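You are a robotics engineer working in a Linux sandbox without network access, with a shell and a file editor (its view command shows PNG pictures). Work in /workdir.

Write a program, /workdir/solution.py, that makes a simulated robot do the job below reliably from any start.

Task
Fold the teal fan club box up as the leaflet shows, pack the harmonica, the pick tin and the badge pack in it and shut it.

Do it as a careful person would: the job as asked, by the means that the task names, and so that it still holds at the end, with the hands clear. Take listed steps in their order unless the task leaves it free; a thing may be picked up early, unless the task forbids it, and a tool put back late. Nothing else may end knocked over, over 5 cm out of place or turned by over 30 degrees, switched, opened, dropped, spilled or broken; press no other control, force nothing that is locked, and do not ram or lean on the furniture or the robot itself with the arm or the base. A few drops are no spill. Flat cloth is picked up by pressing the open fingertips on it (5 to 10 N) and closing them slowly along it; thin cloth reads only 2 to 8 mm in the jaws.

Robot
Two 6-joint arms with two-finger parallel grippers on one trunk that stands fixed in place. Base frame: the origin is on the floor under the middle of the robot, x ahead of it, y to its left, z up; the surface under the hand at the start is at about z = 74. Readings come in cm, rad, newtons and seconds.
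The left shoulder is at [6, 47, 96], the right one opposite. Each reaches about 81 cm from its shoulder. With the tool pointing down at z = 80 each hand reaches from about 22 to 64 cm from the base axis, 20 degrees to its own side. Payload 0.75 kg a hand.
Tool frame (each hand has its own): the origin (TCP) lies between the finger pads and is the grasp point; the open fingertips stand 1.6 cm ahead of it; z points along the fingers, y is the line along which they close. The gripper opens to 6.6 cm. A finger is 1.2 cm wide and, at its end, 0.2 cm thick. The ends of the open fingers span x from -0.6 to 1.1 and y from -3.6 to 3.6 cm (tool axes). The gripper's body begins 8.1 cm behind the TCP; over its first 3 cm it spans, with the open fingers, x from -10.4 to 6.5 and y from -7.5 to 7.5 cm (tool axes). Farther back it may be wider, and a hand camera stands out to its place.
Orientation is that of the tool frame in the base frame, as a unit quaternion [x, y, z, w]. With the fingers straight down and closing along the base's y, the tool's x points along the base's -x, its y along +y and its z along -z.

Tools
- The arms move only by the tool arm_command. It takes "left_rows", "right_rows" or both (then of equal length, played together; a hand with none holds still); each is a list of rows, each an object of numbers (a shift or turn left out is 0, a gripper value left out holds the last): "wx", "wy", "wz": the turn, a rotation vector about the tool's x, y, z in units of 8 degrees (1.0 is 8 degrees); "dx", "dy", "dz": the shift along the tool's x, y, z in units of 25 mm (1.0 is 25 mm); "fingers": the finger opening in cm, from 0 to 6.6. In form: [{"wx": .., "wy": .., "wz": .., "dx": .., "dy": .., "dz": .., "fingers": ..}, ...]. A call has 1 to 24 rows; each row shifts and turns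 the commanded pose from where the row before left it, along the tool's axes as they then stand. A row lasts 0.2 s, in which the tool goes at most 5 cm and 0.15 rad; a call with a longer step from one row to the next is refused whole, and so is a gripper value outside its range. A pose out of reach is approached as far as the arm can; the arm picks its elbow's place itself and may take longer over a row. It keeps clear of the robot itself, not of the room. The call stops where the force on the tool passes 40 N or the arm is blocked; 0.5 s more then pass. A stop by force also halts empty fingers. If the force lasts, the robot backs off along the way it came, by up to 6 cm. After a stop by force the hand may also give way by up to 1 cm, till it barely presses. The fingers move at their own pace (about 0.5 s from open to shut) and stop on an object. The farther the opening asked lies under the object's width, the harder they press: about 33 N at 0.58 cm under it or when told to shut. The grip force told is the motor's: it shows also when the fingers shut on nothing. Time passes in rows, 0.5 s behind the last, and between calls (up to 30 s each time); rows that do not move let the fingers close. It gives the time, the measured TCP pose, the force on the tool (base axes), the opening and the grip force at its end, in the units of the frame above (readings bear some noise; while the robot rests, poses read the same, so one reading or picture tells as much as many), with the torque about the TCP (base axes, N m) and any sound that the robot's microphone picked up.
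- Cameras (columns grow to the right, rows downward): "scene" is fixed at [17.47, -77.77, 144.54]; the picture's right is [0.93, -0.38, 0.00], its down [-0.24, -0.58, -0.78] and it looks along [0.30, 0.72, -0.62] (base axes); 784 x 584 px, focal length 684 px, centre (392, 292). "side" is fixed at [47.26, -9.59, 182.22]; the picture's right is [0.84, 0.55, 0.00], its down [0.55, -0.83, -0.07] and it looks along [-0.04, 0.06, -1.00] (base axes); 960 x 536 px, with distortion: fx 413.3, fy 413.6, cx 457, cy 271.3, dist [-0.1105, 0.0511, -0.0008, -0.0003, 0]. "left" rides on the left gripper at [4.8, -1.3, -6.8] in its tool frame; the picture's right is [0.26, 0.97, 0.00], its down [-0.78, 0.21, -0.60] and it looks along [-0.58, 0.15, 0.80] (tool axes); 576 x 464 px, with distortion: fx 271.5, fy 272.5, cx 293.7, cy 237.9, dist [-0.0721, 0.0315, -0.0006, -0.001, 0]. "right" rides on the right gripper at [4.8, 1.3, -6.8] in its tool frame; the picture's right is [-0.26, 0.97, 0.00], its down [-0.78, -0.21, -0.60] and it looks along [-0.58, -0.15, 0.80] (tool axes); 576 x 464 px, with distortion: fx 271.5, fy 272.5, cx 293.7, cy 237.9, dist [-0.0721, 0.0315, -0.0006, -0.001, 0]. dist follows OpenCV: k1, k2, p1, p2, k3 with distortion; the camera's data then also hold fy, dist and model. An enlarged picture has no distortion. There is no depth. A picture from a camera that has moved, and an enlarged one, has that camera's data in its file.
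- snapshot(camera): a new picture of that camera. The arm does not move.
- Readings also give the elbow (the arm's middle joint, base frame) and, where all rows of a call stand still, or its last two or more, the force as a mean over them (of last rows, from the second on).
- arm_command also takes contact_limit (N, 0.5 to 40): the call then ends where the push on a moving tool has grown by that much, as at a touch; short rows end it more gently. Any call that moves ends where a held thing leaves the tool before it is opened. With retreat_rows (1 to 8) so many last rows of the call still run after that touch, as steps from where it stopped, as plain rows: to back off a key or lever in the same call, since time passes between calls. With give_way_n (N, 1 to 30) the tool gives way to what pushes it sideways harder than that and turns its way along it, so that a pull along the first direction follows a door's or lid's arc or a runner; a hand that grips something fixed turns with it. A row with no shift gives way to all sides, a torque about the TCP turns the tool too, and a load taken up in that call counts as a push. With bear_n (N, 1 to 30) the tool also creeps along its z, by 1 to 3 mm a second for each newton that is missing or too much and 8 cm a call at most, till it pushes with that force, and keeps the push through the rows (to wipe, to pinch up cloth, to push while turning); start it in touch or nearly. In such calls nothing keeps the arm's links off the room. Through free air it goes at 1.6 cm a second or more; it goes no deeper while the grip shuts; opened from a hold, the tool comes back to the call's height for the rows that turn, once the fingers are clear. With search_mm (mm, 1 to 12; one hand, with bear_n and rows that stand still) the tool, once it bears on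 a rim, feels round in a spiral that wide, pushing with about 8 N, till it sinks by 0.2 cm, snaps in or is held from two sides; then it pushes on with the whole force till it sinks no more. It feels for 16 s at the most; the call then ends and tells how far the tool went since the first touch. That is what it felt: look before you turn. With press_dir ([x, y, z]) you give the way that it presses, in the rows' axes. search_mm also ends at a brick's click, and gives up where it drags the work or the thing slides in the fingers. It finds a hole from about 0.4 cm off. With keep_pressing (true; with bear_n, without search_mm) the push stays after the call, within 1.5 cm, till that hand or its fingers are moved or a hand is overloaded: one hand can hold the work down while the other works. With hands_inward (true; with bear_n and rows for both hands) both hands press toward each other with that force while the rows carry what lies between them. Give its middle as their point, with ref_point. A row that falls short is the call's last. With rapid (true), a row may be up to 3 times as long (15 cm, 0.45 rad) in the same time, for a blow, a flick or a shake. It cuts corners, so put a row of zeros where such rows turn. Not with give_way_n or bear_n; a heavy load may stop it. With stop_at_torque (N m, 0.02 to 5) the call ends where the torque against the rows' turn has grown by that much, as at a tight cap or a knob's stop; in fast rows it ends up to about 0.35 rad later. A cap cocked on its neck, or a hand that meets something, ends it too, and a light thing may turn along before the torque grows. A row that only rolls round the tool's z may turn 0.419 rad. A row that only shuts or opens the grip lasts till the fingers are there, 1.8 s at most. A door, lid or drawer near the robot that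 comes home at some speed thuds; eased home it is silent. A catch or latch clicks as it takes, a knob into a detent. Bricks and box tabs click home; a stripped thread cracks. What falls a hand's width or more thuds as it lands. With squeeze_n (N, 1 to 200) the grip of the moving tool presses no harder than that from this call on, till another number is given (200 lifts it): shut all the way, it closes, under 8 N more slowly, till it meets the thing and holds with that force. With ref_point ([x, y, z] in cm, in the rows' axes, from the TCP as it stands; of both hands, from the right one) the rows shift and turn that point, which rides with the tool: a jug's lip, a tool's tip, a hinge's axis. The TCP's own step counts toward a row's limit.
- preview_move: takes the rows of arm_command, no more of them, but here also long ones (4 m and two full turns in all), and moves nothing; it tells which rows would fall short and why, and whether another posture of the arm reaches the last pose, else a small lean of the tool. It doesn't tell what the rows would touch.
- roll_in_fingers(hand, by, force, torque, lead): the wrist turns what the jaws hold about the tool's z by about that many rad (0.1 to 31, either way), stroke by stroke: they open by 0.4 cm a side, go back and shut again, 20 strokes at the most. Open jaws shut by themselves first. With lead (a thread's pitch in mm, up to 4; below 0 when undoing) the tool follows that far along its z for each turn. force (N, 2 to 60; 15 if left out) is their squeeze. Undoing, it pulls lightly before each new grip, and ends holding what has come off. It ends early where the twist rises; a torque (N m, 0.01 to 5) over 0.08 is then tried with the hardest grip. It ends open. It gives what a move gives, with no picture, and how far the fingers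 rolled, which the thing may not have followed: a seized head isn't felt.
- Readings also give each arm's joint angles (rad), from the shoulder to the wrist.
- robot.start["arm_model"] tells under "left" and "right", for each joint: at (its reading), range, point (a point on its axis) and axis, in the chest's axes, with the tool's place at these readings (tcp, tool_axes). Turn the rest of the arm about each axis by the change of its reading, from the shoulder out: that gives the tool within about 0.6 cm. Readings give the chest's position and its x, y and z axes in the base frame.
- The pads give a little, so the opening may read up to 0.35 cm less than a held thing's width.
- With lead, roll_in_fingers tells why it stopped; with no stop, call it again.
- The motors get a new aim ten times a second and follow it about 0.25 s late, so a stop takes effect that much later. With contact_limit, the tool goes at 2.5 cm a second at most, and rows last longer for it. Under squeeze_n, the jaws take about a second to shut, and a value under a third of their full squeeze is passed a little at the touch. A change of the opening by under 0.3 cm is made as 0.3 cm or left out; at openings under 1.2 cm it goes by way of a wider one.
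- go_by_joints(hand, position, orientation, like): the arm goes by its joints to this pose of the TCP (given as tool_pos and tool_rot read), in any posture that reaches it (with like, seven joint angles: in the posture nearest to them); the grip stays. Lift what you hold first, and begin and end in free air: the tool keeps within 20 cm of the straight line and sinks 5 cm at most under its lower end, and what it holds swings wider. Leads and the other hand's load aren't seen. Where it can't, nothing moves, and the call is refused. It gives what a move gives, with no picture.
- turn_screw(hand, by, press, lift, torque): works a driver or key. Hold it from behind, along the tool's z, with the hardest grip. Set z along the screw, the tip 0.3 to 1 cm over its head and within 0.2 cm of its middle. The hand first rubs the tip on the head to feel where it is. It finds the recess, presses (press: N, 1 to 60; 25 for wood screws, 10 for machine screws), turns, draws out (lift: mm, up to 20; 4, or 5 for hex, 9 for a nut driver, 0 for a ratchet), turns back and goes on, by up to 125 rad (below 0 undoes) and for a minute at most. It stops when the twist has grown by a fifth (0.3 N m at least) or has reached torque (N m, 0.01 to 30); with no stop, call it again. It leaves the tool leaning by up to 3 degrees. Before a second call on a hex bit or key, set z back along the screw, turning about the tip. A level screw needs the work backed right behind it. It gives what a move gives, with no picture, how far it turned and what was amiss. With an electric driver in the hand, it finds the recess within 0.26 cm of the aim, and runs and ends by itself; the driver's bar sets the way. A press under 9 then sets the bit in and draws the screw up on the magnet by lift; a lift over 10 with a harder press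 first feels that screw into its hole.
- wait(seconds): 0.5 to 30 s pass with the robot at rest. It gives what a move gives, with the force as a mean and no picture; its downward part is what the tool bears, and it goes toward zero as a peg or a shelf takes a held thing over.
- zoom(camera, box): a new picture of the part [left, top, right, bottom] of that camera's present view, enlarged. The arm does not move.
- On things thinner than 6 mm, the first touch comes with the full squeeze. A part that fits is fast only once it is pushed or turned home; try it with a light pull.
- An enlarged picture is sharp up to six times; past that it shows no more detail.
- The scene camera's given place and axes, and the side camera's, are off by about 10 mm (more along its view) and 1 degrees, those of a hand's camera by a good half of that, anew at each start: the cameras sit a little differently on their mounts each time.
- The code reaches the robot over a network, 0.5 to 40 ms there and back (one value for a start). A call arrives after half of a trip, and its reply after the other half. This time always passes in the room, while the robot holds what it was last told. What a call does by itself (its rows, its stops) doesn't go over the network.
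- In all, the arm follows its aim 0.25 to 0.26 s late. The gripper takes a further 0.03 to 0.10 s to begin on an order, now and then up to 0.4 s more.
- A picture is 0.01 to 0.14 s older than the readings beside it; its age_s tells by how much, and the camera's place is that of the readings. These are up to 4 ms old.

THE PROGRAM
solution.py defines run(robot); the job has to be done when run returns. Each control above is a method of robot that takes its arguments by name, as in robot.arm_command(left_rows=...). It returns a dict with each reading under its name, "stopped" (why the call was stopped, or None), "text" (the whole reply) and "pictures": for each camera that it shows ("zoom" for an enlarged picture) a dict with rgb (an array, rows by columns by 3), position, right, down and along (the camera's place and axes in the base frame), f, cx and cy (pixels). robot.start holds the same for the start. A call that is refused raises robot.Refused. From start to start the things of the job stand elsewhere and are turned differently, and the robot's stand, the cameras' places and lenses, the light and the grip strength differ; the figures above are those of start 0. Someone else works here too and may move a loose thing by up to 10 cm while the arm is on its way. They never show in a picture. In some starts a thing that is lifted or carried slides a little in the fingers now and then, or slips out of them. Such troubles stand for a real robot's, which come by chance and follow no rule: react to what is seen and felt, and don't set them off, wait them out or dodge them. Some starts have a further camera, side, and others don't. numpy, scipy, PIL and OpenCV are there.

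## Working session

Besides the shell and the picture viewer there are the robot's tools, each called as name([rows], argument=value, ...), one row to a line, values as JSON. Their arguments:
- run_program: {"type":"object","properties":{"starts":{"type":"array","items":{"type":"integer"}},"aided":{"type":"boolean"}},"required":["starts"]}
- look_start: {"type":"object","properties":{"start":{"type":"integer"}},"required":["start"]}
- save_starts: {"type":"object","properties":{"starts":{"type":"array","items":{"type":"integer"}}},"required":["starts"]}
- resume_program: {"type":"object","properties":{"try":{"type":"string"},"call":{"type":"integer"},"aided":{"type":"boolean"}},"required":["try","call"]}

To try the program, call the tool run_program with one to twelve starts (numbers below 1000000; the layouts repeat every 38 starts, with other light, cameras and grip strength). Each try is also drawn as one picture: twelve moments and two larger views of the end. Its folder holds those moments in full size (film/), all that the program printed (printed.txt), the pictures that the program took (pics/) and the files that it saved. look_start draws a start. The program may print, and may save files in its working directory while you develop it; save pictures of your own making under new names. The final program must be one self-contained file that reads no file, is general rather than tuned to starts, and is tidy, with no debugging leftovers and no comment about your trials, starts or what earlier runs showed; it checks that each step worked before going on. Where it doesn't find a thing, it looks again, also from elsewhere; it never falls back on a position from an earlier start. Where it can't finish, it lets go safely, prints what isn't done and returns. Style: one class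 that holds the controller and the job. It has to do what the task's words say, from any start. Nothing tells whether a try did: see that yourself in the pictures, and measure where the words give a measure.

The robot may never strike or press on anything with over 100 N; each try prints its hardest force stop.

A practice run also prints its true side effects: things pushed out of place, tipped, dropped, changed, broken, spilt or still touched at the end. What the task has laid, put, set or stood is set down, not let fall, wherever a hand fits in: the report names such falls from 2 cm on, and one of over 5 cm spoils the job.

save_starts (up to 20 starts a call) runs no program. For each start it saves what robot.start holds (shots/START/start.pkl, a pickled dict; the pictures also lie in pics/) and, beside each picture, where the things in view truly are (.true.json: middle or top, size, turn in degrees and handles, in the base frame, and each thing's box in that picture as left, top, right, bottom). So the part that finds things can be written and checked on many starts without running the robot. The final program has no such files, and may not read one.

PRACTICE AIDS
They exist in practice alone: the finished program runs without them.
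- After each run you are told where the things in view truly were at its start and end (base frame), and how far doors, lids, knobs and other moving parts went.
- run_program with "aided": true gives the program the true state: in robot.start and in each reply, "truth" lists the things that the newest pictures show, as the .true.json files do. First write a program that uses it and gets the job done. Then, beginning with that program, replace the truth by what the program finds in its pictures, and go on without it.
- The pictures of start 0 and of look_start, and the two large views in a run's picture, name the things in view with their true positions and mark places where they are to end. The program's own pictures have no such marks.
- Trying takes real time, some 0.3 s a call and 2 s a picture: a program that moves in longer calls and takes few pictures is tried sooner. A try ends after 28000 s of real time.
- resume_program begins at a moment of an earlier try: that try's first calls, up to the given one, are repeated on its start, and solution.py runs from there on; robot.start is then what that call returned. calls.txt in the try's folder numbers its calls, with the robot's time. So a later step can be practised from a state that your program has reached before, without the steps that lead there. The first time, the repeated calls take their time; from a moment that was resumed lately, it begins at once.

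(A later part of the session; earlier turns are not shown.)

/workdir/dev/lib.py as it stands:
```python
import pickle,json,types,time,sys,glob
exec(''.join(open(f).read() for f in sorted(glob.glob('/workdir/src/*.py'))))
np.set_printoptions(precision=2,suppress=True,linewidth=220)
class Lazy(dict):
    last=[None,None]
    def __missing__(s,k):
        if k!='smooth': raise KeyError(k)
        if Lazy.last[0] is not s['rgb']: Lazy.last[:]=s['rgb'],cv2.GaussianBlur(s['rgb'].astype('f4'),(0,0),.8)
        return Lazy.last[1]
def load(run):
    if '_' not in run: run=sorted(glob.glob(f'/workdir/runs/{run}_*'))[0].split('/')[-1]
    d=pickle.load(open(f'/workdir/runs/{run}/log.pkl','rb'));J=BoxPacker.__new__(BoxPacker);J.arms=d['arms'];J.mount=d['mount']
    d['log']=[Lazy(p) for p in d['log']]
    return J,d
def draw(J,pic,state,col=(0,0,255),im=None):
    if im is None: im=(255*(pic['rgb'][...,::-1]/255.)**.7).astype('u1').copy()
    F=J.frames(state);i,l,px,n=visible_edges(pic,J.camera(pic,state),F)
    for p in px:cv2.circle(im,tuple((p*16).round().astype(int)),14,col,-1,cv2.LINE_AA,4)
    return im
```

```bash
cd /workdir && sed -n 1,330p src/c_job.py
```

```text
    # ------------------------------------------------------------ looking

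    def look(self, camera):
        """Correct the estimate by a picture; where that is unclear, the scene camera has to bear the estimate out."""
        picture, before = self.snap(camera), self.state[:2].copy()
        if not self.correct(picture):
            if not self.correct(self.snap("scene"), search=False) or np.linalg.norm(self.state[:2] - before) > 1.5:
                raise Hitch("the box is not as expected")
        return picture

    def tip(self, hand, side=0):
        """Box-frame place of the fingertip on that side of the tool, or of the point between both."""
        return carry(inverse(self.box()) @ self.tool(hand), (0.25, side * self.width(hand) / 2, TIP))

    def clear_height(self, start, end):
        """The height at which a TCP passes over the card from one place to another."""
        own = self.frames()[EDGE_PANEL]
        card = np.einsum("nij,nj->ni", own[:, :3, :3], EDGE_PLACE) + own[:, :3, 3]
        gaps = np.linalg.norm(card[:, None, :2] - np.linspace(start, end, 12)[:, :2], axis=2).min(1)
        return np.max(card[gaps < 7, 2] + 2.2, initial=TABLE + 9) + TIP

    def hop(self, hand, pose, fingers=None):
        """Go to a pose by way of a height that is clear of the box."""
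        way = [self.tool(hand), pose.copy()]
        height = self.clear_height(way[0][:3, 3], pose[:3, 3])
        if np.linalg.norm(way[0][:2, 3] - pose[:2, 3]) < 1 and abs(rotvec(way[0][:3, :3] @ pose[:3, :3].T)).max() < 0.1:
            way = []
        else:
            self.learnt[hand] = np.zeros((2, 6))
        for point in way:
            point[2, 3] = max(point[2, 3], height)
        self.move(hand, way + [pose], fingers=fingers, rest=1)

    def park(self, hand):
        sign = 1 if hand == "left" else -1
        home, high = frame(attitude((0, 0), -20 * sign), (30, 32 * sign, 100)), self.tool(hand)
        if np.linalg.norm(high[:3, 3] - home[:3, 3]) > 3:
            high[2, 3] = max(high[2, 3], TABLE + 16, self.clear_height(high[:3, 3], home[:3, 3]))
            self.move(hand, [high, home])
            self.synchronise(hand)

    def inspect(self, hand, spot, spin, lean=(0, 0), height=11):
        self.hop(hand, self.place((*spot, height), lean, spin), OPEN)
        return self.look(hand)

    def measure(self, hand, names, views):
        """Look from one view (spot, spin, lean, height) after another till these folds have been seen."""
        for spot, spin, lean, height in views:
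            if self.reaches(hand, self.place((*spot, height), lean, spin)):
                self.inspect(hand, spot, spin, lean, height)
                if max(map(self.doubt, names), default=0) < 4:
                    return True
        return False

    def reaching_lean(self, hand, spot):
        """The lean with which a hand reaches a spot of the box."""
        away = (carry(self.box(), (*spot, 0)) - self.arms[hand]["points"][0])[:2] @ self.box()[:2, :2]
        return unit(away) * np.clip(2 * (np.linalg.norm(away) - 47), 0, 28)

    def survey(self, panel, names):
        """See a panel from several sides, with either hand, till these folds have been seen."""
        middle = carry(self.frames()[NAMES.index(panel)], (*PANELS[panel][3].mean(0), 0))
        height, middle = self.clear_height(middle, middle) - TABLE + 1, carry(inverse(self.box()), middle)[:2]
        for hand, other in (HANDS[::-1], HANDS):
            self.park(other)
            spots = [(middle + 2 * polar(spin), spin) for spin in (-90, 90, 0, 180, 45, -45)]
            if self.measure(hand, names, [(spot, spin, self.reaching_lean(hand, spot), height) for spot, spin in spots]):
                return True
        return False

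    def overlook(self, hand):
        """A picture of a hand's camera from high above the box, or beside it."""
        y = np.clip(self.state[1], *((8, 30) if hand == "left" else (-30, -8)))
        self.move(hand, [frame(attitude((-10, 0), 0), (np.clip(self.state[0] - 6, 30, 40), y, 103))], fingers=OPEN, rest=2)
        return self.snap(hand)

    def study(self, hand, views):
        """Learn how a hand's camera shows the table, and the arm's errors by seeing the box from several postures."""
        (x, y), picture = self.state[:2], self.overlook(hand)
        self.wood[hand] = wood_colour(picture, self.camera(picture))
        for ahead, aside, z, lean, spin in views:
            pose = frame(attitude(lean, spin), (np.clip(x + ahead, 30, 42), y + aside, z))
            if self.reaches(hand, pose):
                self.move(hand, [pose], fingers=OPEN, rest=2)
                self.look(hand)
        self.sight_fingers(self.snap(hand))

    def find_blank(self):
        pictures = [self.label(name, self.robot.start["pictures"][name]) for name in self.fixed_cameras + list(HANDS)]
        self.locate_box(pictures, 40, 84)
        for picture in pictures:
            self.correct(picture)
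        for hand in HANDS:
            self.synchronise(hand)

    def study_right(self):
        self.park("left")
        self.study("right", [(-6, -6, 88, (0, 0), 0), (-6, 4, 86, (15, 15), -60), (-4, -12, 84, (25, -10), 40),
                             (-8, -2, 84, (-10, 20), 110), (-4, -14, 88, (0, 0), 170), (-8, 6, 83, (0, 30), 60)])
        scene = self.label("scene", self.robot.start["pictures"]["scene"])
        self.wood["scene"] = wood_colour(scene, self.camera(scene))
        self.edge = min(34, *(table_edge(seen, self.camera(seen), self.wood[seen["camera"]])
                              for seen in (self.snap("right"), scene)))
        self.note(f"edge {self.edge} {self.wood}")

    def study_left(self):
        self.bring(40, -21)
        self.park("right")
        self.study("left", [(-8, 22, 90, (5, -10), -50), (-4, 20, 87, (25, -20), 20), (-8, 18, 86, (0, -35), -100),
                            (-8, 20, 88, (15, -15), -170), (-8, 16, 85, (30, -25), -50)])
        self.park("left")

    # ------------------------------------------------------------ holding and moving the box

    def bear_on(self, hand, pose, press):
        """Come down onto the card with the tool at pose, and bear on it."""
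        self.move(hand, [frame(origin=0.6 * Z) @ pose], pace=1.5, rest=1)
        self.settle(hand, 0.15)
        self.pin(hand, pose, press)

    def hold_down(self, hand, spot, lean, spin):
        """Pin the box to the table with the shut fingers, as hard as the force limit safely allows."""
        if not self.holding[hand]:
            self.hop(hand, self.place((*spot, 6), lean, spin), 0)
            self.look(hand)
            self.bear_on(hand, self.place((*spot, 0.25), lean, spin), 10)
            pose, press = self.holding[hand]
            self.pin(hand, pose, press + np.clip(27 - self.load(hand), -5, 12))

    def lift_off(self, hand, height=8):
        pose = self.tool(hand)
        self.move(hand, [frame(origin=0.6 * Z) @ pose], pace=0.5)
        self.move(hand, [frame(origin=height * Z) @ pose])

    def draw_back(self, hand, length=8):
        self.move(hand, [self.tool(hand) @ frame(origin=-length * Z)], 1.5)

    def slide(self, goal):
        """Press the open right fingertips on the floor and slide the blank near a place."""
        for attempt in range(6):
            lean = self.reaching_lean("right", (0, -4))
            self.inspect("right", (0, -4), 90, lean, 7)
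            start, way = self.state[BOX].copy(), goal - self.state[:2]
            self.note("slide")
            if np.linalg.norm(way) < 2 + attempt / 2:
                return
            hold = self.place((0, -4, 0.15), lean, 90)
            self.bear_on("right", hold, 8)
            landed = self.tool("right")[:2, 3]
            shares = np.linspace(0, 1, 9)[1:, None] ** (1, 0.6 if way[1] < 0 else 1.6)
            self.move("right", [frame(origin=(*share * way, 0)) @ hold for share in shares], 1.0,
                      press=8, push=6 * unit(way) @ self.box()[:2, :2], rest=1, may_stop=True)
            self.state[:2] = start[:2] + self.tool("right")[:2, 3] - landed
            self.note("slid")
            self.loosen_box(1.2, 5)
            self.lift_off("right", 4)
        raise Hitch("the blank could not be slid into reach")

    def panel(self, name, angles):
        """A panel's frame within the box frame, with some fold angles changed."""
        state = self.state.copy()
        for crease, angle in angles.items():
            state[3 + CREASES.index(crease)] = angle
        return inverse(self.box()) @ self.frames(state)[NAMES.index(name)]

    def on_panel(self, name, angles, point, spin):
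        """The pose in which the jaws lie along a panel, the fingertips at a point of the flat blank."""
        upright = rot(PANELS[name][2], -90) @ attitude((0, 0), spin)
        return self.box() @ self.panel(name, angles) @ fingertips(upright, (*point, 0))

    def on_side(self, name, beyond=0):
        """The right hand's pose on a standing side; once the front wall is locked, that is quite upright."""
        return self.on_panel(name, {name: (90.5 if self.clicks else 87) + beyond}, (SIGN[name] * 10.5, -0.5), 90)

    def pinch_side(self, name, squeeze):
        """From just above a standing side, take it between the right jaws.  Gives the pose in the box frame."""
        hold = self.on_side(name)
        self.move("right", [hold], 1.5, rest=1)
        self.settle("right")
        self.grip("right", 0, 6, squeeze_n=squeeze)
        return inverse(self.box()) @ hold

    def view_side(self, name):
        self.hop("right", frame(origin=6 * Z) @ self.on_side(name), OPEN)
        self.look("right")

    def steer(self, goal, name):
        """Pinch a standing side with the right hand and bring the box to a place."""
        for attempt in range(6):
            self.view_side(name)
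            start = self.state[BOX].copy()
            if (abs(goal - start) < np.multiply((0.8, 0.8, 2.5), 1 + attempt / 3)).all():
                return
            hold = self.pinch_side(name, 25)
            shares = np.linspace(0, 1, 9)[1:, None] ** (1, 0.6 if goal[1] < start[1] else 1.6, 1)
            self.move("right", [self.box(start + share * (goal - start)) @ hold for share in shares], 1.0, rest=2)
            self.settle("right", 0.2)
            self.note("steered")
            self.state[BOX] = goal
            self.loosen_box(0.8, 3)
            self.grip("right", 4)
            self.lift_off("right", 5)
        raise Hitch("the box could not be brought into reach")

    def bring(self, x, y):
        """Bring the box to a place where the hands can work on it; once a side stands, square to the robot."""
        x = max(x, self.edge + 4.5)
        if (abs((x, y, 0) - self.state[BOX]) < (1.3, 1.3, 4)).all():
            return
        for hand in HANDS:
            if self.holding[hand]:
                self.lift_off(hand, 9)
        self.park("left")
        standing = [name for name in SIDES if self.fold(name) > 55]
        if standing:
            self.steer(np.array([x, y, 0]), standing[0])
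        else:
            self.slide(np.array([x, y]))

    # ------------------------------------------------------------ folding with one hand

    def astride(self, spot, out, spin, roll, width):
        """The pose with the inner fingertip on a spot; a positive roll lifts the finger that lies towards out."""
        inner = -np.sign(polar(spin + 90) @ out)
        part = (0.25, inner * (width / 2 + 0.25 * (roll > 0)), TIP)
        return self.place((*(spot - 0.25 * (roll > 0) * out), self.ground - 0.004 * max(roll, 0)), roll * out, spin, part)

    def inner_tip(self, out, spin):
        return self.tip("right", -np.sign(polar(spin + 90) @ out))

    def land_astride(self, spot, out, spin, tilt, opening, aside=0):
        """Set one right fingertip on the card and the other beyond the panel that is to be folded."""
        def above(height):
            return frame(origin=height * Z) @ self.astride(spot + aside * out, out, spin, tilt, opening)

        self.ground = 0.15
        self.hop("right", above(4 + 2 * aside), opening)
        self.look("right")
        if aside:
            self.move("right", [above(2.5)], 1.5)
        self.bear_on("right", self.astride(spot, out, spin, tilt, opening), 10)
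        self.ground = np.clip(self.inner_tip(out, spin)[2], -0.4, 0.5)

    def bear_astride(self, spot, out, spin, roll, width, pace, fingers=None, inward=4, **options):
        """Move astride while the inner fingertip pins the card, and keep the push well under the force limit."""
        arrived = self.move("right", [self.astride(spot, out, spin, roll, width)], pace, fingers, 1,
                            press=10, push=-inward * out, firm=True, may_stop=True, **options)
        self.ground += np.clip((self.load("right") - 21) / 45, -0.15, 0.25) if arrived else 0.2

    def pinch_and_roll(self, out, spin, span, angle, most, limit):
        """Shut the jaws on a panel's edge, roll about the inner fingertip and let go.  Gives the angle reached."""
        opening, squeeze = (span - 0.5) * (angle < 4), 6 if angle < 25 else 12
        self.grip("right", opening, 7, squeeze_n=squeeze)
        self.note("closed")
        spot, width = self.inner_tip(out, spin)[:2], self.width("right")
        if self.squeeze("right") < 2 or width < 0.12:
            return None
        angle = 82 if width < 1 else max(angle + 6, np.degrees(np.arccos(min(1, width / span))))
        roll = np.clip(limit - angle, 5, most)
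        inward = 12 if out[0] > 0 else 4  # a roll that takes the shoulder back thrusts the fingers outward
        self.bear_astride(spot, out, spin, 0, width, 0.8, inward=inward)
        self.grip("right", opening, 2, squeeze_n=squeeze + 3)
        self.bear_astride(spot, out, spin, roll, width, 0.8, inward=inward)
        self.note("rolled")
        if self.squeeze("right") < 2 or self.width("right") < 0.12:
            angle = None
        spot, width = self.inner_tip(out, spin)[:2] + 0.25 * out, self.width("right")
        wide = min(OPEN, max(width + 1, span * polar(springback((angle or 0) + roll))[0] + 1.5))
        self.move("right", [self.astride(spot, out, spin, roll / 2, width)], 1.2, press=8, may_stop=True)
        self.move("right", [self.astride(spot, out, spin, max(0, roll / 2 - 4), wide), self.astride(spot, out, spin, 0, wide)],
                  1.2, wide, press=8, may_stop=True)
        return angle and angle + roll

    def let_go_and_see(self, name, angle, spread, crease, out, spin):
        """Find the box, which the fingers drag along, by the scene camera; then measure the fold from near by."""
        self.loosen_box(1.2, 3)
        self.expect(name, angle, spread)
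        self.lift_off("right")
        self.synchronise("right")
        self.correct(self.snap("scene"), search=False)
        self.loosen_box(0.7, 1.5)
        across, beyond = np.degrees(np.arctan2(out[1], out[0])), crease + 4 * out
        views = [(crease - 4 * out, spin, (0, 0), 11), (beyond, across, self.reaching_lean("right", beyond), 10)]
        self.measure("right", [name], views[::1 if angle > 45 else -1] + [(crease - 7 * out, spin, 15 * out, 11)])
        self.note("seen " + name)
        self.est()

    def ratchet(self, name, crease, out, spin, span, goal, inset, station):
        """With the right hand alone, work a panel up off the table till it rests at about goal degrees or more."""
        for tilt in (-2.2, -2.8, -1.7, -2.2, -3.4, -2.2, -1.2, -2.8, -2.2, -4):
            if self.doubt(name) < 4 and self.fold(name) > goal - 4:
                return
            if np.linalg.norm(self.state[:2] - station) > 4 or carry(self.box(), (*crease, 0))[0] < self.edge + 2:
                self.bring(*station)
            angle = self.fold(name)
            self.land_astride(crease - inset * out, out, spin, tilt * (angle < 4), min(OPEN, span + inset + 0.5))
            for most in (24, 48, 48, 48, 48)[int(angle >= 4):]:
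                reached = self.pinch_and_roll(out, spin, span, angle, most, goal / 0.6 + 30)
                angle = springback(reached) if reached else angle
                if not reached or angle >= goal or self.tool("right")[0, 3] < self.edge:
                    break
            self.grip("right", OPEN)
            self.let_go_and_see(name, angle, 14 if reached else 24, crease, out, spin)
        raise Hitch(f"the {name} panel could not be raised")

    def crimp(self, name, crease, out, span, least):
        """With one fingertip pinning the card, bend a standing panel right over with the other, and hold it there."""
        spot, aside = crease - 0.88 * span * out, 0.25 * span
        self.land_astride(spot, out, 90, 0, OPEN, aside)
        for roll, opening in ((6, 1.42 * span), (12, 1.28 * span), (30, 1.28 * span)):
            self.bear_astride(spot, out, 90, roll, min(OPEN, opening), 0.6, min(OPEN, opening), squeeze_n=12)
        self.note("leant")
        for opening in np.linspace(1.16 * span, least, 8):
            self.bear_astride(spot, out, 90, 30, opening, 0.3, opening, squeeze_n=12)
            self.note("crimp", "right", opening < least + 0.1)
            if self.squeeze("right") > 5 and opening < 0.75 * span:
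                break
        self.dwell()
        self.ground += 0.3
        for opening in (4.5, OPEN):
            self.move("right", [self.astride(spot, out, 90, 12 * (OPEN - opening), opening)], 0.8, opening, may_stop=True)
        self.let_go_and_see(name, 78, 7, crease, out, 90)

    def stand_up(self, name, crease, span, station):
        """Fold a side or a wing till it stays nearly upright."""
        out = np.sign(crease) * (1, 0)
        station = max(station[0], self.edge + 4 - crease[0]), station[1]  # a finger on card that overhangs would tip it
        for tries, good in enumerate((82, 82, 79, 77, 75) if name in SIDES else (87, 87, 86, 85, 84)):
            if self.doubt(name) < 4 and self.fold(name) > good:
```

```bash
cd /workdir && sed -n 660,1031p src/c_job.py
```

```text
        self.note("free", "left")

    def tuck_flap(self):
        """Push the flap in with the left fingertips while the right hand lowers it behind the front wall."""
        self.move("right", [self.on_lid(90, angle) for angle in (60, 67)], 0.6, rest=1)
        self.note("lid 67")
        self.move("left", [self.in_front(v, w) for v, w in ((8.8, 7.8), (7.5, 7.2), (6.2, 7))], 0.8, rest=1)
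        self.note("tucked", "left")
        for lid, v, w in ((72, 6.3, 7), (76, 6.6, 6.8), (80, 7, 6.6)):
            poses = {"left": self.in_front(v, w), "right": self.on_lid(90, lid)}
            if not self.play({hand: self.rows_for(hand, [poses[hand]], 0.4) for hand in HANDS}):
                raise Hitch("the hands were stopped")
            self.note(f"lid {lid}", "left")
        jammed = self.lag("right")[2] < -0.8
        self.note("lid 80")
        self.move("left", [self.in_front(12, 7)], 1.0)
        self.move("right", [self.on_lid(90, 81)], 0.4, rest=1)
        self.note("lid 81")
        if jammed or self.lag("right")[2] < -0.6:
            raise Hitch("the flap did not get behind the front wall")

    def is_shut(self):
        """From high above, see that no card stands out round the box and that its lid lies level."""
        def teal_within(margin):
            corners = list(itertools.product((-8.3 - margin, 8.3 + margin), (-8.8 - margin, 8.8 + margin), (0, 5.3)))
            return covered(teal, project(picture, self.camera(picture), carry(self.box(), corners))).sum()

        for name in ("back", "flap", "near wing", "far wing"):
            self.expect(name, 90, 1)
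        self.expect("lid", 89, 4)
        self.loosen_box(0.8, 2)
        picture = self.overlook("right")
        teal = tealness(picture["smooth"]) > 0.12
        fits = self.correct(picture)
        self.note(f"shut? {fits} lid {self.fold('lid'):.1f} {self.doubt('lid'):.1f} out {teal_within(5) / max(1, teal_within(1)):.3f}")
        return fits and self.fold("lid") > 84 and teal_within(5) < 1.03 * teal_within(1)

    def shut(self):
        if self.fold("back") + self.fold("lid") < 75:
            self.bring(35, -10)
        for spread in (6, 15):
            for name in ("back", "lid"):
                self.expect(name, self.fold(name), spread)
            if self.survey("lid", ["back", "lid", "flap"]):
                break
        self.note("lid seen")
        self.est()
        flap = self.fold("flap")
        self.swing_lid()
        self.bend_flap(flap)
        self.tuck_flap()
        for press in (0, 4, 8):
            self.move("right", [self.on_lid(90, 90)], 0.5, rest=1, press=press, push=(0, 2))
            self.note(f"press {press}")
            if self.lag("right")[2] > -0.45:
                break
        self.dwell()
        self.lift_off("right", 20)
        self.park("left")
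        self.note("shut")
        if not self.is_shut():
            self.expect_sprung()
            raise Hitch("the lid does not stay shut")

    # ------------------------------------------------------------ the gifts

    def spot_gift(self, name, picture, near=None):
        """Fit a gift to a picture of the left camera, anywhere below it or within 3 cm of a place."""
        pose, wood = self.camera(picture), self.wood["left"]
        if near is None:
            evidence = np.maximum(0, gift_evidence(name, from_above(picture, pose, TABLE + 2.2), wood))
            yaws, top = np.arange(0, 180, 10), gift_corners(name, np.zeros(4))[None, :4]
            below = (np.linalg.norm(MAP_XY - pose[:2, 3], axis=2) < 1.3 * (pose[2, 3] - TABLE)) & (MAP_XY[..., 0] > STAND[0])
            masks = [silhouette(top, -Z, yaw) for yaw in yaws]
            scores = np.array([silhouette_score(evidence, mask, mask) for mask in masks]) * below
            best, row, column = np.unravel_index(scores.argmax(), scores.shape)
            near = *MAP_XY[row, column], TABLE + BOARD / 2, yaws[best]
        evidence = gift_evidence(name, picture["smooth"], wood)

        def pixels(place, scale=1):
            corners = gift_corners(name, place)
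            return project(picture, pose, corners + (scale - 1) * (corners - corners.mean(0)))

        def score(place):
            return covered(evidence, pixels(place)).sum() if -0.3 < place[2] - TABLE < BOARD + 0.3 else -np.inf

        sight = near[:3] - pose[:3, 3]
        place = climb(score, near, [(1, 0, 0, 0), (0, 1, 0, 0), (*sight / sight[2], 0), (0, 0, 0, 12)])
        own, around = (covered(evidence, pixels(place, scale)) > 0 for scale in (1, 1.5))
        if in_view(picture, pixels(place)).sum() < 6 or own.mean() < 0.5 or around.sum() > 1.3 * own.sum():
            return None
        return place if covered(is_ground(picture["smooth"], wood), pixels(place, 1.5)).mean() > 0.17 else None

    def slid_by(self, name, picture):
        """How far along its length the gift in the left hand lies off the middle of the fingers."""
        evidence, camera = gift_evidence(name, picture["smooth"], self.wood["left"]), self.camera(picture)
        held = self.tool("left") @ inverse(self.gift_grasp(name, np.zeros(4), 0))

        def score(offset):
            pose = held @ about(Z, rot(Y, offset[3])) @ frame(origin=offset[:3])
            return covered(evidence, project(picture, camera, carry(pose, gift_corners(name, np.zeros(4))))).sum()

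        return climb(score, np.zeros(4), np.diag((1, 0.1, 0.4, 8)))[0]

    def find_gift(self, name):
        """Look for a gift from above, from one place after another, till two views agree on it."""
        def seen_from(x, y, spin, near=None):
            for limit in (44, 40, 36):
                pose = frame(attitude((-12, -18 * (y < 5)), spin), (np.clip(x, 30, limit), np.clip(y, -2, 42), 98))
                if self.reaches("left", pose):
                    self.hop("left", pose, OPEN)
                    return self.spot_gift(name, self.snap("left"), near)
            return None

        last = [self.gifts[name][:2] - (8, 0)] if name in self.gifts else []
        spots = last + [(36, 22), (30, -2), (42, 12), (42, 34), (30, 12), (30, 36), (38, -2), (44, 22)]
        for spot, spin in itertools.product(spots, (0, -60)):
            first = seen_from(*spot, spin)
            for turned in () if first is None else (-25, 25, 0):
                place = seen_from(first[0] - 8, first[1], turned, first)
                if place is not None:
                    self.gifts[name] = place
                    return place
        raise Hitch(f"the {name} was not found")

    def gift_grasp(self, name, place, tilt, pitch=16):
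        """The left hand's pose on a gift that rests at place on one of its long edges, tilted by tilt."""
        rise = GIFTS[name][0][1] / 2 * abs(polar(tilt)[1])
        return frame(rot(Z, place[3]) @ rot(X, tilt), place[:3] + rise * Z) @ fingertips(rot(Y, pitch) @ DOWN, 0.55 * Z)

    def choose_grasp(self, name, place):
        """The way round (added to its yaw) and the first slant with which the left hand reaches a gift, or None."""
        def stretch(turned):
            wrist = carry(self.gift_grasp(name, place + (0, 0, 0, turned), 0), (0, 0, -20))
            return abs(np.linalg.norm(wrist - self.arms["left"]["points"][1]) - 40)

        for slant, turned in itertools.product(SLANTS, sorted((0, 180), key=stretch)):
            grasp = self.gift_grasp(name, place + (0, 0, 0, turned), *slant)
            if all(self.reaches("left", frame(origin=height * Z) @ grasp) for height in (0, 9.2)):
                return turned, slant
        return None

    def holds_gift(self):
        return self.squeeze("left") > 3 and self.width("left") > 1.3

    def hover(self, name):
        """Come to rest with the open left fingers just over a gift, following it if it is moved meanwhile."""
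        place, heights = self.gifts[name], []
        for _ in range(14):
            if not heights:
                place = self.find_gift(name) if place is None else place
                choice = self.choose_grasp(name, place)
                if choice is None:
                    place = self.draw_near(name, place)
                    continue
                turned, slant = choice
                by_the_walls = abs(carry(inverse(self.box()), place[:3])[:2]).max() < 13
                place, heights = place + (0, 0, 0, turned), [8, 5.5] if by_the_walls else [8, 4.5, 2.7]
            place[2] = TABLE + BOARD
            self.hop("left", frame(origin=heights[0] * Z) @ self.gift_grasp(name, place, *slant), OPEN)
            if len(heights) == 1:
                self.settle("left", 0.15)
            aimed, place = place, self.spot_gift(name, self.snap("left"), place)
            self.note(f"{name} at {place}", "left")
            if place is None:
                heights = []
            elif len(heights) > 1:
                heights.pop(0)
            elif np.linalg.norm((place - aimed)[:2]) < 0.5:
                return place, slant
        raise Hitch(f"the hand could not be set over the {name}")

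    def feel(self, at, heights):
        """Lower the left hand, whose pose at gives, through heights till it bears on something.  Gives the height then."""
        self.move("left", [at(heights[0])], 0.8, rest=1)
        for height in heights[1:]:
            self.move("left", [at(height)], 0.6, rest=1)
            if self.lag("left")[2] < -0.45 and self.load("left") > 6:
                break
        return height - self.lag("left")[2]

    def slide_gift(self, rotation, point, shifts):
        """Press the shut left fingertips on top of the gift at point, and slide it off there by each shift in turn."""
        def at(height, shift=0):
            return fingertips(rotation, (*point + shift, height))

        self.grip("left", 0)
        top = self.feel(at, TABLE + np.array([4.8, 3.4, 2.6, 1.8, 1.1]))
        self.note(f"top {top:.2f}", "left")
        for shift in shifts:
            self.move("left", [at(top, shift)], 0.8, rest=1, press=7)
            self.note(f"drawn {shift}", "left")
        self.lift_off("left")

    def draw_near(self, name, place):
        """Lean far out and slide a gift within reach, then back a little, off its neighbour.  Gives its place, if seen."""
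        inward = unit(self.arms["left"]["points"][0, :2] - place[:2])
        rotation = attitude(-44 * inward, np.degrees(np.arctan2(inward[1], inward[0])) - 90)
        for height in (11, 8):
            self.hop("left", fingertips(rotation, (*place[:2], TABLE + height)), OPEN)
            place = self.spot_gift(name, self.snap("left"), place)
            self.note(f"{name} far at {place}", "left")
            if place is None:
                return None
        place[2], across = TABLE + BOARD, polar(place[3] + 90)
        way = np.array([*unit(inward + 2 * (inward @ across) * across), 0, 0])  # gifts lie side by side along the board
        length = next((k + (k > 0) for k in range(11) if self.choose_grasp(name, place + k * way)), 12)
        if length:
            self.slide_gift(rotation, place[:2], np.outer((length + 2.5, length), way[:2]))
        return place + length * way

    def make_room(self, name, place, rotation):
        """Slide a gift a little to the side on which the picture shows more room."""
        def room(way):
            beside = gift_corners(name, place + (*GIFTS[name][0][1] * way, 0, 0))
            return covered(ground, project(picture, self.camera(picture), beside)).sum()

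        self.lift_off("left", 4)
        picture, across = self.snap("left"), polar(place[3] + 90)
        ground = is_ground(picture["smooth"], self.wood["left"])
        self.note(f"room {across} {room(across)} {room(-across)}", "left")
        self.slide_gift(rotation, place[:2], [2 * max(across, -across, key=room)])

    def fetch(self, name):
        """Feel for what a gift lies on, take it across its width with the left hand and lift it over the walls."""
        def at(underside):
            return self.gift_grasp(name, np.array([*place[:2], underside, place[3]]), *slant)

        place, slant = self.hover(name)
        self.grip("left", min(OPEN, GIFTS[name][0][1] + 1.3), 2)
        underside = self.feel(at, TABLE + np.array([2.9, 1.7, 0.7, 0, -0.6, -1.1])) + 0.45
        self.note(f"felt {underside:.2f} slant {slant}", "left")
        if underside > TABLE + BOARD + 0.7:
            self.make_room(name, place, at(underside)[:3, :3])
            raise Hitch(f"the fingers did not get down beside the {name}")
        self.move("left", [at(underside)], 0.6, rest=1)
        self.grip("left", 0, 6, squeeze_n=22)
        self.note("gripped", "left")
        if not self.holds_gift():
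            raise Hitch(f"the {name} was not gripped")
        self.fetched_at = at(underside)
        self.learnt["left"] = np.zeros((2, 6))
        self.move("left", [at(underside + 2)], 0.6)
        self.move("left", [at(TABLE + 10)], 1.5)

    def slot(self, name):
        u, v, yaw = GIFTS[name][1]
        return np.array([*carry(self.box(), (u, v, HALF)), self.state[2] + yaw])

    def packed(self, name, place):
        """Whether a gift lies in the box, clear of the wings, the flap and the places of the gifts still to come."""
        def outline(gift, where):
            return carry(inverse(self.box()), gift_corners(gift, where))[:4, :2].astype("f4")

        own, later = outline(name, place), list(GIFTS)[list(GIFTS).index(name) + 1:]
        in_the_way = any(cv2.intersectConvexConvex(own, outline(other, self.slot(other)))[0] > 0 for other in later)
        return (own > (-7.6, -8.4)).all() and (own < (7.6, 7.2)).all() and not in_the_way

    def check_packed(self, name):
        for spot, spin, lean in (((-2, 1.5), 90, (8, -20)), ((-1, 2), 0, (0, -25)), ((0, 4), -90, (10, -12))):
            if self.reaches("left", self.place((*spot, 14), lean, spin)):
                place = self.spot_gift(name, self.inspect("left", spot, spin, lean, 14), self.slot(name))
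                self.note(f"{name} lies at {place}", "left")
                if place is not None and self.packed(name, place):
                    return
        raise Hitch(f"the {name} does not lie in its place")

    def pack(self, name):
        """Carry a gift into its place in the box, set it down and see that it lies there."""
        def above(height, slid=0):
            place = self.slot(name) - (*slid * polar(self.slot(name)[3]), 0, 0)
            return frame(origin=height * Z) @ self.gift_grasp(name, place, GIFTS[name][2])

        self.bring(35, -10)
        self.park("right")
        if self.packed(name, self.find_gift(name)):
            return
        self.fetch(name)
        self.move("left", [above(10)], 2.0, rest=1)
        self.gifts[name] = self.slot(name)
        self.look("left")
        self.move("left", [above(6.5)], rest=1)
        slid = np.clip(self.slid_by(name, self.snap("left")), -2.5, 2.5)
        self.move("left", [above(6, slid)], rest=1)
        self.settle("left", 0.15)
        self.note(f"over {slid:.2f}", "left")
        self.move("left", [above(-0.15, slid)], 0.8, rest=1, may_stop=True)
        self.note("down", "left")
        if not self.holds_gift():
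            raise Hitch(f"the {name} slipped out of the fingers")
        if self.tool("left")[2, 3] > above(2.6)[2, 3]:
            raise Hitch(f"the {name} did not get down into the box")
        self.fetched_at = None
        self.grip("left", min(OPEN, self.width("left") + 0.9), 4)
        self.draw_back("left", 8)
        self.loosen_box(0.3, 1)
        self.check_packed(name)

    # ------------------------------------------------------------ the job

    def withdraw(self):
        """Let go safely and take both hands clear, the upper one first."""
        if self.fetched_at is not None and self.holds_gift():
            pose, self.fetched_at = self.fetched_at, None
            self.hop("left", pose)
        self.fetched_at = None
        for hand in sorted(HANDS, key=lambda hand: -self.tool(hand)[2, 3]):
            if 0.1 < self.width(hand) < 6.4:  # empty fingers stay shut, or they could wedge themselves in a corner
                self.grip(hand, min(OPEN, max(4.5, self.width(hand) + 1)))
            if self.tool(hand)[2, 3] < TABLE + 25.5:
                self.draw_back(hand, 7)
            self.synchronise(hand)
            self.park(hand)

    def recover(self, creases):
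        """Withdraw, find the box again and measure anew the folds that were being worked on."""
        self.withdraw()
        for name in creases:
            self.expect(name, self.fold(name), 26 if name in SIDES else 18)
        pictures = [self.overlook("right")] + [self.snap(name) for name in self.fixed_cameras]
        self.locate_box(pictures, 18, 45)
        for picture in pictures[::-1]:
            self.correct(picture, search=False)
        self.survey("floor", [])
        for name in creases:
            if self.doubt(name) > 4:
                self.survey(SEARCHED_WITH.get(name, name), [name])
        self.note("recovered")
        self.est()

    def plan(self):
        """The steps: what each is called, what does it, its arguments, and the creases that it works on."""
        yield "see the blank", self.study_right, (), []
        yield "fold up the sides", self.raise_sides, (), SIDES
        yield "see the box with the left hand", self.study_left, (), []
        yield "crease the inner wall", self.crease_inner_wall, (), ["inner"]
        for end in ("back", "front"):
            yield f"fold in the {end} ears", self.fold_ears, (end,), [*SIDES, *(f"{side} {end} ear" for side in SIDES)]
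        yield "raise the front wall", self.raise_front, (), ["front", "inner"]
        yield "lock the front wall", self.lock_front, (), ["front", "inner"]
        yield "fold the flap", self.crease_flap, (), ["flap"]
        for side in ("far", "near"):
            yield f"fold the {side} wing", self.raise_wing, (side,), [side + " wing"]
        yield "raise the back wall", self.raise_back, (), ["back", "lid"]
        for name in GIFTS:
            yield f"pack the {name}", self.pack, (name,), []
        yield "shut the lid", self.shut, (), []

    def attempt(self, title, step, arguments, creases):
        for tries in range(5):
            try:
                if tries:
                    self.recover(creases)
                return step(*arguments)
            except (Hitch, self.robot.Refused) as hitch:
                print(f"{title}: {hitch}")
                self.note("hitch")
        raise Trouble

    def run(self):
        steps = list(self.plan())
        try:
            self.find_blank()
            while steps:
                self.attempt(*steps[0])
                steps.pop(0)
        except (Trouble, self.robot.Refused):
            print("Not done:", "; ".join(step[0] for step in steps))
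        try:
            self.withdraw()
        except (Trouble, self.robot.Refused) as trouble:
            print("The hands could not be parked:", trouble)
```

```bash
cd /workdir && cat dev/mock.py && cat dev/far.py && cat dev/reach.py && tail -30 /tmp/m37.txt && tail -30 /tmp/m34.txt
```

```text
# kinematic dry run of solution.py: mock.py START [true box x y yaw]
import sys,pickle,os,io,contextlib,json
import numpy as np
G={};exec(open('/workdir/solution.py').read(),G);globals().update({k:v for k,v in G.items() if not k.startswith('__')})
os.makedirs('/tmp/mock',exist_ok=True);os.chdir('/tmp/mock')
from scipy.spatial import cKDTree
def cub(x,y,z):
    g=[np.linspace(a,b,int(abs(b-a)/1.)+2) for a,b in(x,y,z)];p=np.stack(np.meshgrid(*g),-1).reshape(-1,3)
    return p[np.any([(p[:,k]==g[k][0])|(p[:,k]==g[k][-1]) for k in range(3)],0)]
BODY=np.vstack([cub((-3,3),(-7.5,7.5),(-8.1,-11)),cub((-10.4,-3),(-2.5,2.5),(-8.1,-13)),cub((3.5,6.5),(-2.6,2.6),(-5.8,-8.3)),cub((-3,3),(-3,3),(-11,-22))])
def hull(w):
    f=[(0.3+a*(.5+.37*t),sg*(w/2+b*(.2+.44*t)),TIP-t) for t in np.arange(0,8,1.) for a in(-1,0,1) for b in(0,1) for sg in(-1,1)]
    return np.vstack([BODY,f])
CARD=[]
for k,n in enumerate(NAMES):
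    g=np.stack(np.meshgrid(np.arange(-14,14,.5),np.arange(-35,20,.5)),-1).reshape(-1,2);g=np.vstack([g[within(PANELS[n][3],g)],EDGE_PLACE[EDGE_PANEL==k,:2]]);CARD.append(np.c_[g,0*g[:,0]])
JOB=[];W={}
_i=G['Dev'].__init__
def init(s,*a): JOB.append(s);_i(s,*a)
G['Dev'].__init__=init
_par=G['Dev'].pinch_and_roll;import glob
G['Dev'].squeeze=lambda s,h:5
G['Dev'].width=lambda s,h:max(.3,s.reading[h+'_grip_width'])
def _note(s,t,h='right',d=1):
    m.tag=t
    if t.startswith('press'): s.clicks=2
G['Dev'].note=_note
G['Dev'].load=lambda s,h:21
G['Dev'].est=lambda s:0
G['Dev'].holds_gift=lambda s:True
G['Dev'].is_shut=lambda s,f=G['Dev'].is_shut:(f(s),True)[1]
G['Dev'].slid_by=lambda s,n,p:0
TR={o['name']:o for f in glob.glob(f'/workdir/shots/{sys.argv[1]}/pics/*.true.json') for o in json.load(open(f))['things']}
G['Dev'].spot_gift=lambda s,n,p,near=None:np.array([*TR[n]['centre'][:2],74.9,TR[n]['yaw']] if near is None else near,float)
G['Dev'].pinch_and_roll=lambda s,o,sp,span,a,most,lim:(_par(s,o,sp,span,a,most,lim),min(lim,a+most+25))[1]
def _track(s,p,*a,**k):
    for n in CREASES:
        if s.doubt(n)>4: s.expect(n,getattr(s,'mockrest',{}).get(n,s.fold(n)+27*('ear' in n)+5*(n in SIGN)+11*('wing' in n)),1)
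    return 100
G['Dev'].correct=_track
class Mock:
    Refused=RuntimeError
    def __init__(s,d):
        d['truth']=[dict(name=n,now=60) for n in CREASES]
        s.start=d;s.J=BoxPacker(s);s.q={h:s.J.read_joints(h) for h in HANDS};s.c={h:s.J.read_pose(h) for h in HANDS};s.w={h:6.6 for h in HANDS};s.t=0;s.n=0
        if SAVED:
            v=min(pickle.loads(zlib.decompress(base64.b64decode(SAVED))),key=lambda d:d['reading']['time']);s.c=dict(v['command']);s.q=dict(v['aim']);s.w={h:v['reading'][h+'_grip_width'] for h in HANDS};s.n=v['n0']
    def reply(s):
        s.n+=1;r=dict(s.start,time=s.t,text='',stopped=None);r.pop('truth',0)
        for h in HANDS:
            q=s.q[h]-s.J.softness(h,s.q[h]).mean(0);T=s.J.forward(h,q)[0]
            r.update({h+'_tool_pos':T[:3,3],h+'_tool_rot':Rotation.from_matrix(T[:3,:3]).as_quat(),h+'_joint angles':np.insert(q,2,0),h+'_grip_width':s.w[h]})
        return r
    def arm_command(s,left_rows=None,right_rows=None,**k):
        R=dict(left=left_rows,right=right_rows);n=max(len(r or[]) for r in R.values());assert n<=24;worst=[99,99,99,99,99];C=cKDTree(np.vstack([carry(f,c) for f,c in zip(JOB[0].frames(),CARD)]))
        for i in range(n):
            for h in HANDS:
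                if R[h]:
                    r=R[h][i];x=np.r_[[r.get(a,0)*2.5 for a in('dx','dy','dz')],[np.radians(r.get(a,0)*8) for a in('wx','wy','wz')]]
                    assert np.linalg.norm(x[:3])<=5 and np.linalg.norm(x[3:])<=.15
                    s.c[h]=s.c[h]@twist(x);q=s.J.solve(h,s.c[h],s.q[h]);s.w[h]=r.get('fingers',s.w[h])
                    if q is None:print('MOCK unreachable',s.n+1,h)
                    else:s.q[h]=q
            T={h:s.J.forward(h,s.q[h]-s.J.softness(h,s.q[h]).mean(0)+JOB[0].joint_errors(h))[0] for h in HANDS};P={h:carry(T[h],hull(s.w[h])) for h in HANDS};A=np.vstack(list(P.values()));B=np.vstack([p[:len(BODY)] for p in P.values()])
            worst=np.minimum(worst,[cKDTree(P['left']).query(P['right'],distance_upper_bound=6)[0].min(),np.hypot(np.maximum(A[:,0]-18.5,0),np.maximum(A[:,2]-83,0)).min(),B[:,2].min()-74,C.query(B,distance_upper_bound=6)[0].min(),np.r_[A[A[:,1]>7,2],99].min()-76.9])
        st=getattr(JOB[0],'step',0);W[st]=np.minimum(W.get(st,9),worst)
        if len(sys.argv)>2 and st==int(sys.argv[2]) and (worst<[2.3,1.2,1.2,1.2,1.2]).any():print('MOCK call',s.n+1,'after',getattr(s,'tag',''),worst)
        s.t+=.5+.2*n;return s.reply()
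    def go_by_joints(s,hand,position,orientation,like=None):
        s.c[hand]=frame(Rotation.from_quat(orientation).as_matrix(),position);s.q[hand]=s.J.solve(hand,s.c[hand],s.q[hand]);return s.reply()
    def snapshot(s,camera):
        s.n+=1;p=s.start['pictures'][camera];return dict(text='',stopped=None,pictures={camera:dict(p,rgb=p['rgb']*0)})
    def wait(s,seconds):return s.reply()
m=Mock(pickle.load(open(f'/workdir/shots/{sys.argv[1]}/start.pkl','rb')));buf=io.StringIO()
G['MOCK']=True;G['STIFFNESS']=G['STIFFNESS']*1e6
with contextlib.redirect_stdout(buf):run(m)
o=buf.getvalue();i=o.find('Traceback')
print('\n'.join(l for l in o.split('\n') if l.startswith('MOCK') or ': ' in l and not l.startswith(' ')));print(o[i:].strip()[-900:] if i>=0 else 'ok',m.n,round(m.t))
print('hands/stand/table/card/items',{k:v.round(1).tolist() for k,v in W.items() if (v<[2.3,1.0,1.2,1.0,-9 if k>11 else 1]).any()})
VERBOSE=(12,)
def experiment(j):
    j.find_blank(); j.study_right(); j.study_left(); j.step=12
    j.checkpoint('s12')
    for n in GIFTS:
        print('##',n); j.attempt('pack '+n, j.pack, (n,), [])
    j.withdraw(); j.note('end')
import sys;sys.path.insert(0,'/workdir/dev')
from lib import *
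rows=[]
for s in range(38):
    d=pickle.load(open(f'/workdir/shots/{s}/start.pkl','rb'));J=BoxPacker(types.SimpleNamespace(start=d))
    TR={o['name']:o for f in glob.glob(f'/workdir/shots/{s}/pics/*.true.json') for o in json.load(open(f))['things']}
    out=[]
    for n in GIFTS:
        if n not in TR: out.append('-');continue
        p=np.array([*TR[n]['centre'][:2],74.9,TR[n]['yaw']]);a=p[:2]-J.arms['left']['points'][0][:2]
        try: t=(J.choose_grasp(n,p) or 'XX')[1]
        except Hitch: t='X'
        out.append(f"({p[0]:.0f},{p[1]:.0f}) r{np.linalg.norm(a):.1f} rel{wrap(2*(p[3]-np.degrees(np.arctan2(a[1],a[0]))))/2:.0f} t{t}")
    print(s,' | '.join(out))
    if s==34:
        for n,o in TR.items():
            if 'teal' not in n: print('    ',n,o['centre'],o.get('size'),o.get('yaw'))
        print(J.arms['left']['points'],J.arms['left']['range'])
MOCK call 697 after harmonica far at [66.7 18.  74.9 91. ] [99.   18.12  2.21 99.   -2.66]
pack the harmonica: the left hand cannot reach [60.1 19.6 75.6]
MOCK call 699 after hitch [99.   18.12  2.21 99.   -4.21]
MOCK call 700 after hitch [99.   18.12  4.39 99.   -1.87]
MOCK call 721 after harmonica far at [66.7 18.  74.9 91. ] [99.   18.12  5.72 99.    0.76]
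MOCK call 722 after harmonica far at [66.7 18.  74.9 91. ] [99.   18.12  4.52 99.   -0.36]
MOCK call 723 after harmonica far at [66.7 18.  74.9 91. ] [99.   18.12  3.72 99.   -1.16]
MOCK call 724 after harmonica far at [66.7 18.  74.9 91. ] [99.   18.12  2.91 99.   -1.96]
MOCK call 725 after harmonica far at [66.7 18.  74.9 91. ] [99.   18.12  2.21 99.   -2.66]
pack the harmonica: the left hand cannot reach [60.1 19.6 75.6]
MOCK call 727 after hitch [99.   18.12  2.21 99.   -4.21]
MOCK call 728 after hitch [99.   18.12  4.39 99.   -1.87]
MOCK call 749 after harmonica far at [66.7 18.  74.9 91. ] [99.   18.12  5.72 99.    0.76]
MOCK call 750 after harmonica far at [66.7 18.  74.9 91. ] [99.   18.12  4.52 99.   -0.36]
MOCK call 751 after harmonica far at [66.7 18.  74.9 91. ] [99.   18.12  3.72 99.   -1.16]
MOCK call 752 after harmonica far at [66.7 18.  74.9 91. ] [99.   18.12  2.91 99.   -1.96]
MOCK call 753 after harmonica far at [66.7 18.  74.9 91. ] [99.   18.12  2.21 99.   -2.66]
pack the harmonica: the left hand cannot reach [60.1 19.6 75.6]
MOCK call 755 after hitch [99.   18.12  2.21 99.   -4.21]
MOCK call 756 after hitch [99.   18.12  4.39 99.   -1.87]
MOCK call 777 after harmonica far at [66.7 18.  74.9 91. ] [99.   18.12  5.72 99.    0.76]
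MOCK call 778 after harmonica far at [66.7 18.  74.9 91. ] [99.   18.12  4.52 99.   -0.36]
MOCK call 779 after harmonica far at [66.7 18.  74.9 91. ] [99.   18.12  3.72 99.   -1.16]
MOCK call 780 after harmonica far at [66.7 18.  74.9 91. ] [99.   18.12  2.91 99.   -1.96]
MOCK call 781 after harmonica far at [66.7 18.  74.9 91. ] [99.   18.12  2.21 99.   -2.66]
pack the harmonica: the left hand cannot reach [60.1 19.6 75.6]
MOCK call 783 after hitch [99.   18.12  2.21 99.   -4.21]
MOCK call 784 after hitch [99.   18.12  4.39 99.   -1.87]
ok 787 986
hands/stand/table/card/items {1: [9.0, 0.0, 2.7, 2.0, 9.0], 4: [9.0, 4.8, 2.0, 0.1, 9.0], 5: [4.2, 1.3, 2.0, 0.1, 9.0], 7: [2.1, 1.3, 5.8, 0.1, 0.9], 10: [9.0, 1.0, 2.5, 1.8, 9.0]}
numpy/_core/fromnumeric.py:3860: RuntimeWarning: Mean of empty slice.
  return _methods._mean(a, axis=axis, dtype=dtype,
numpy/_core/_methods.py:136: RuntimeWarning: invalid value encountered in divide
  ret = um.true_divide(
MOCK call 669 after harmonica at [54.4 25.7 74.9 75. ] [99.   18.07  9.58 99.    0.16]
MOCK call 671 after harmonica at [54.4 25.7 74.9 75. ] [99.   18.07 10.34 99.    0.93]
MOCK call 673 after harmonica at [54.4 25.7 74.9 75. ] [99.   18.07 10.5  99.    1.09]
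MOCK call 675 after harmonica at [54.4 25.7 74.9 75. ] [99.   18.07 10.5  99.    1.09]
MOCK call 676 after harmonica at [54.4 25.7 74.9 75. ] [99.   18.07  9.8  99.    0.39]
MOCK call 677 after harmonica at [54.4 25.7 74.9 75. ] [99.   18.07  8.6  99.   -0.81]
MOCK call 678 after harmonica at [54.4 25.7 74.9 75. ] [99.   18.07  7.6  99.   -1.81]
MOCK call 679 after harmonica at [54.4 25.7 74.9 75. ] [99.   18.07  6.9  99.   -2.51]
MOCK call 680 after harmonica at [54.4 25.7 74.9 75. ] [99.   18.07  6.3  99.   -3.11]
MOCK call 681 after harmonica at [54.4 25.7 74.9 75. ] [99.   18.07  5.81 99.   -3.61]
MOCK call 682 after felt 73.32 slant (0, 16) [99.   18.07  6.28 99.   -3.13]
MOCK call 683 after felt 73.32 slant (0, 16) [99.   18.07  6.28 99.   -3.13]
MOCK call 684 after gripped [99.   18.07  7.36 99.   -2.04]
MOCK call 685 after gripped [99.   18.07 10.46 99.    1.07]
shut the lid: the left hand cannot reach [ 29.9  32.2 100.1]
shut the lid: the left hand cannot reach [ 29.9  32.2 100.1]
shut the lid: the left hand cannot reach [ 29.9  32.2 100.1]
shut the lid: the left hand cannot reach [ 29.9  32.2 100.1]
shut the lid: the left hand cannot reach [ 29.9  32.2 100.1]
ok 849 1051
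hands/stand/table/card/items {4: [9.0, 5.8, 2.0, 0.1, 9.0], 5: [4.2, 1.3, 2.0, 0.0, 9.0], 7: [2.1, 1.3, 5.8, 0.1, 0.9], 15: [9.0, 9.0, 9.0, 0.4, 9.0]}
```

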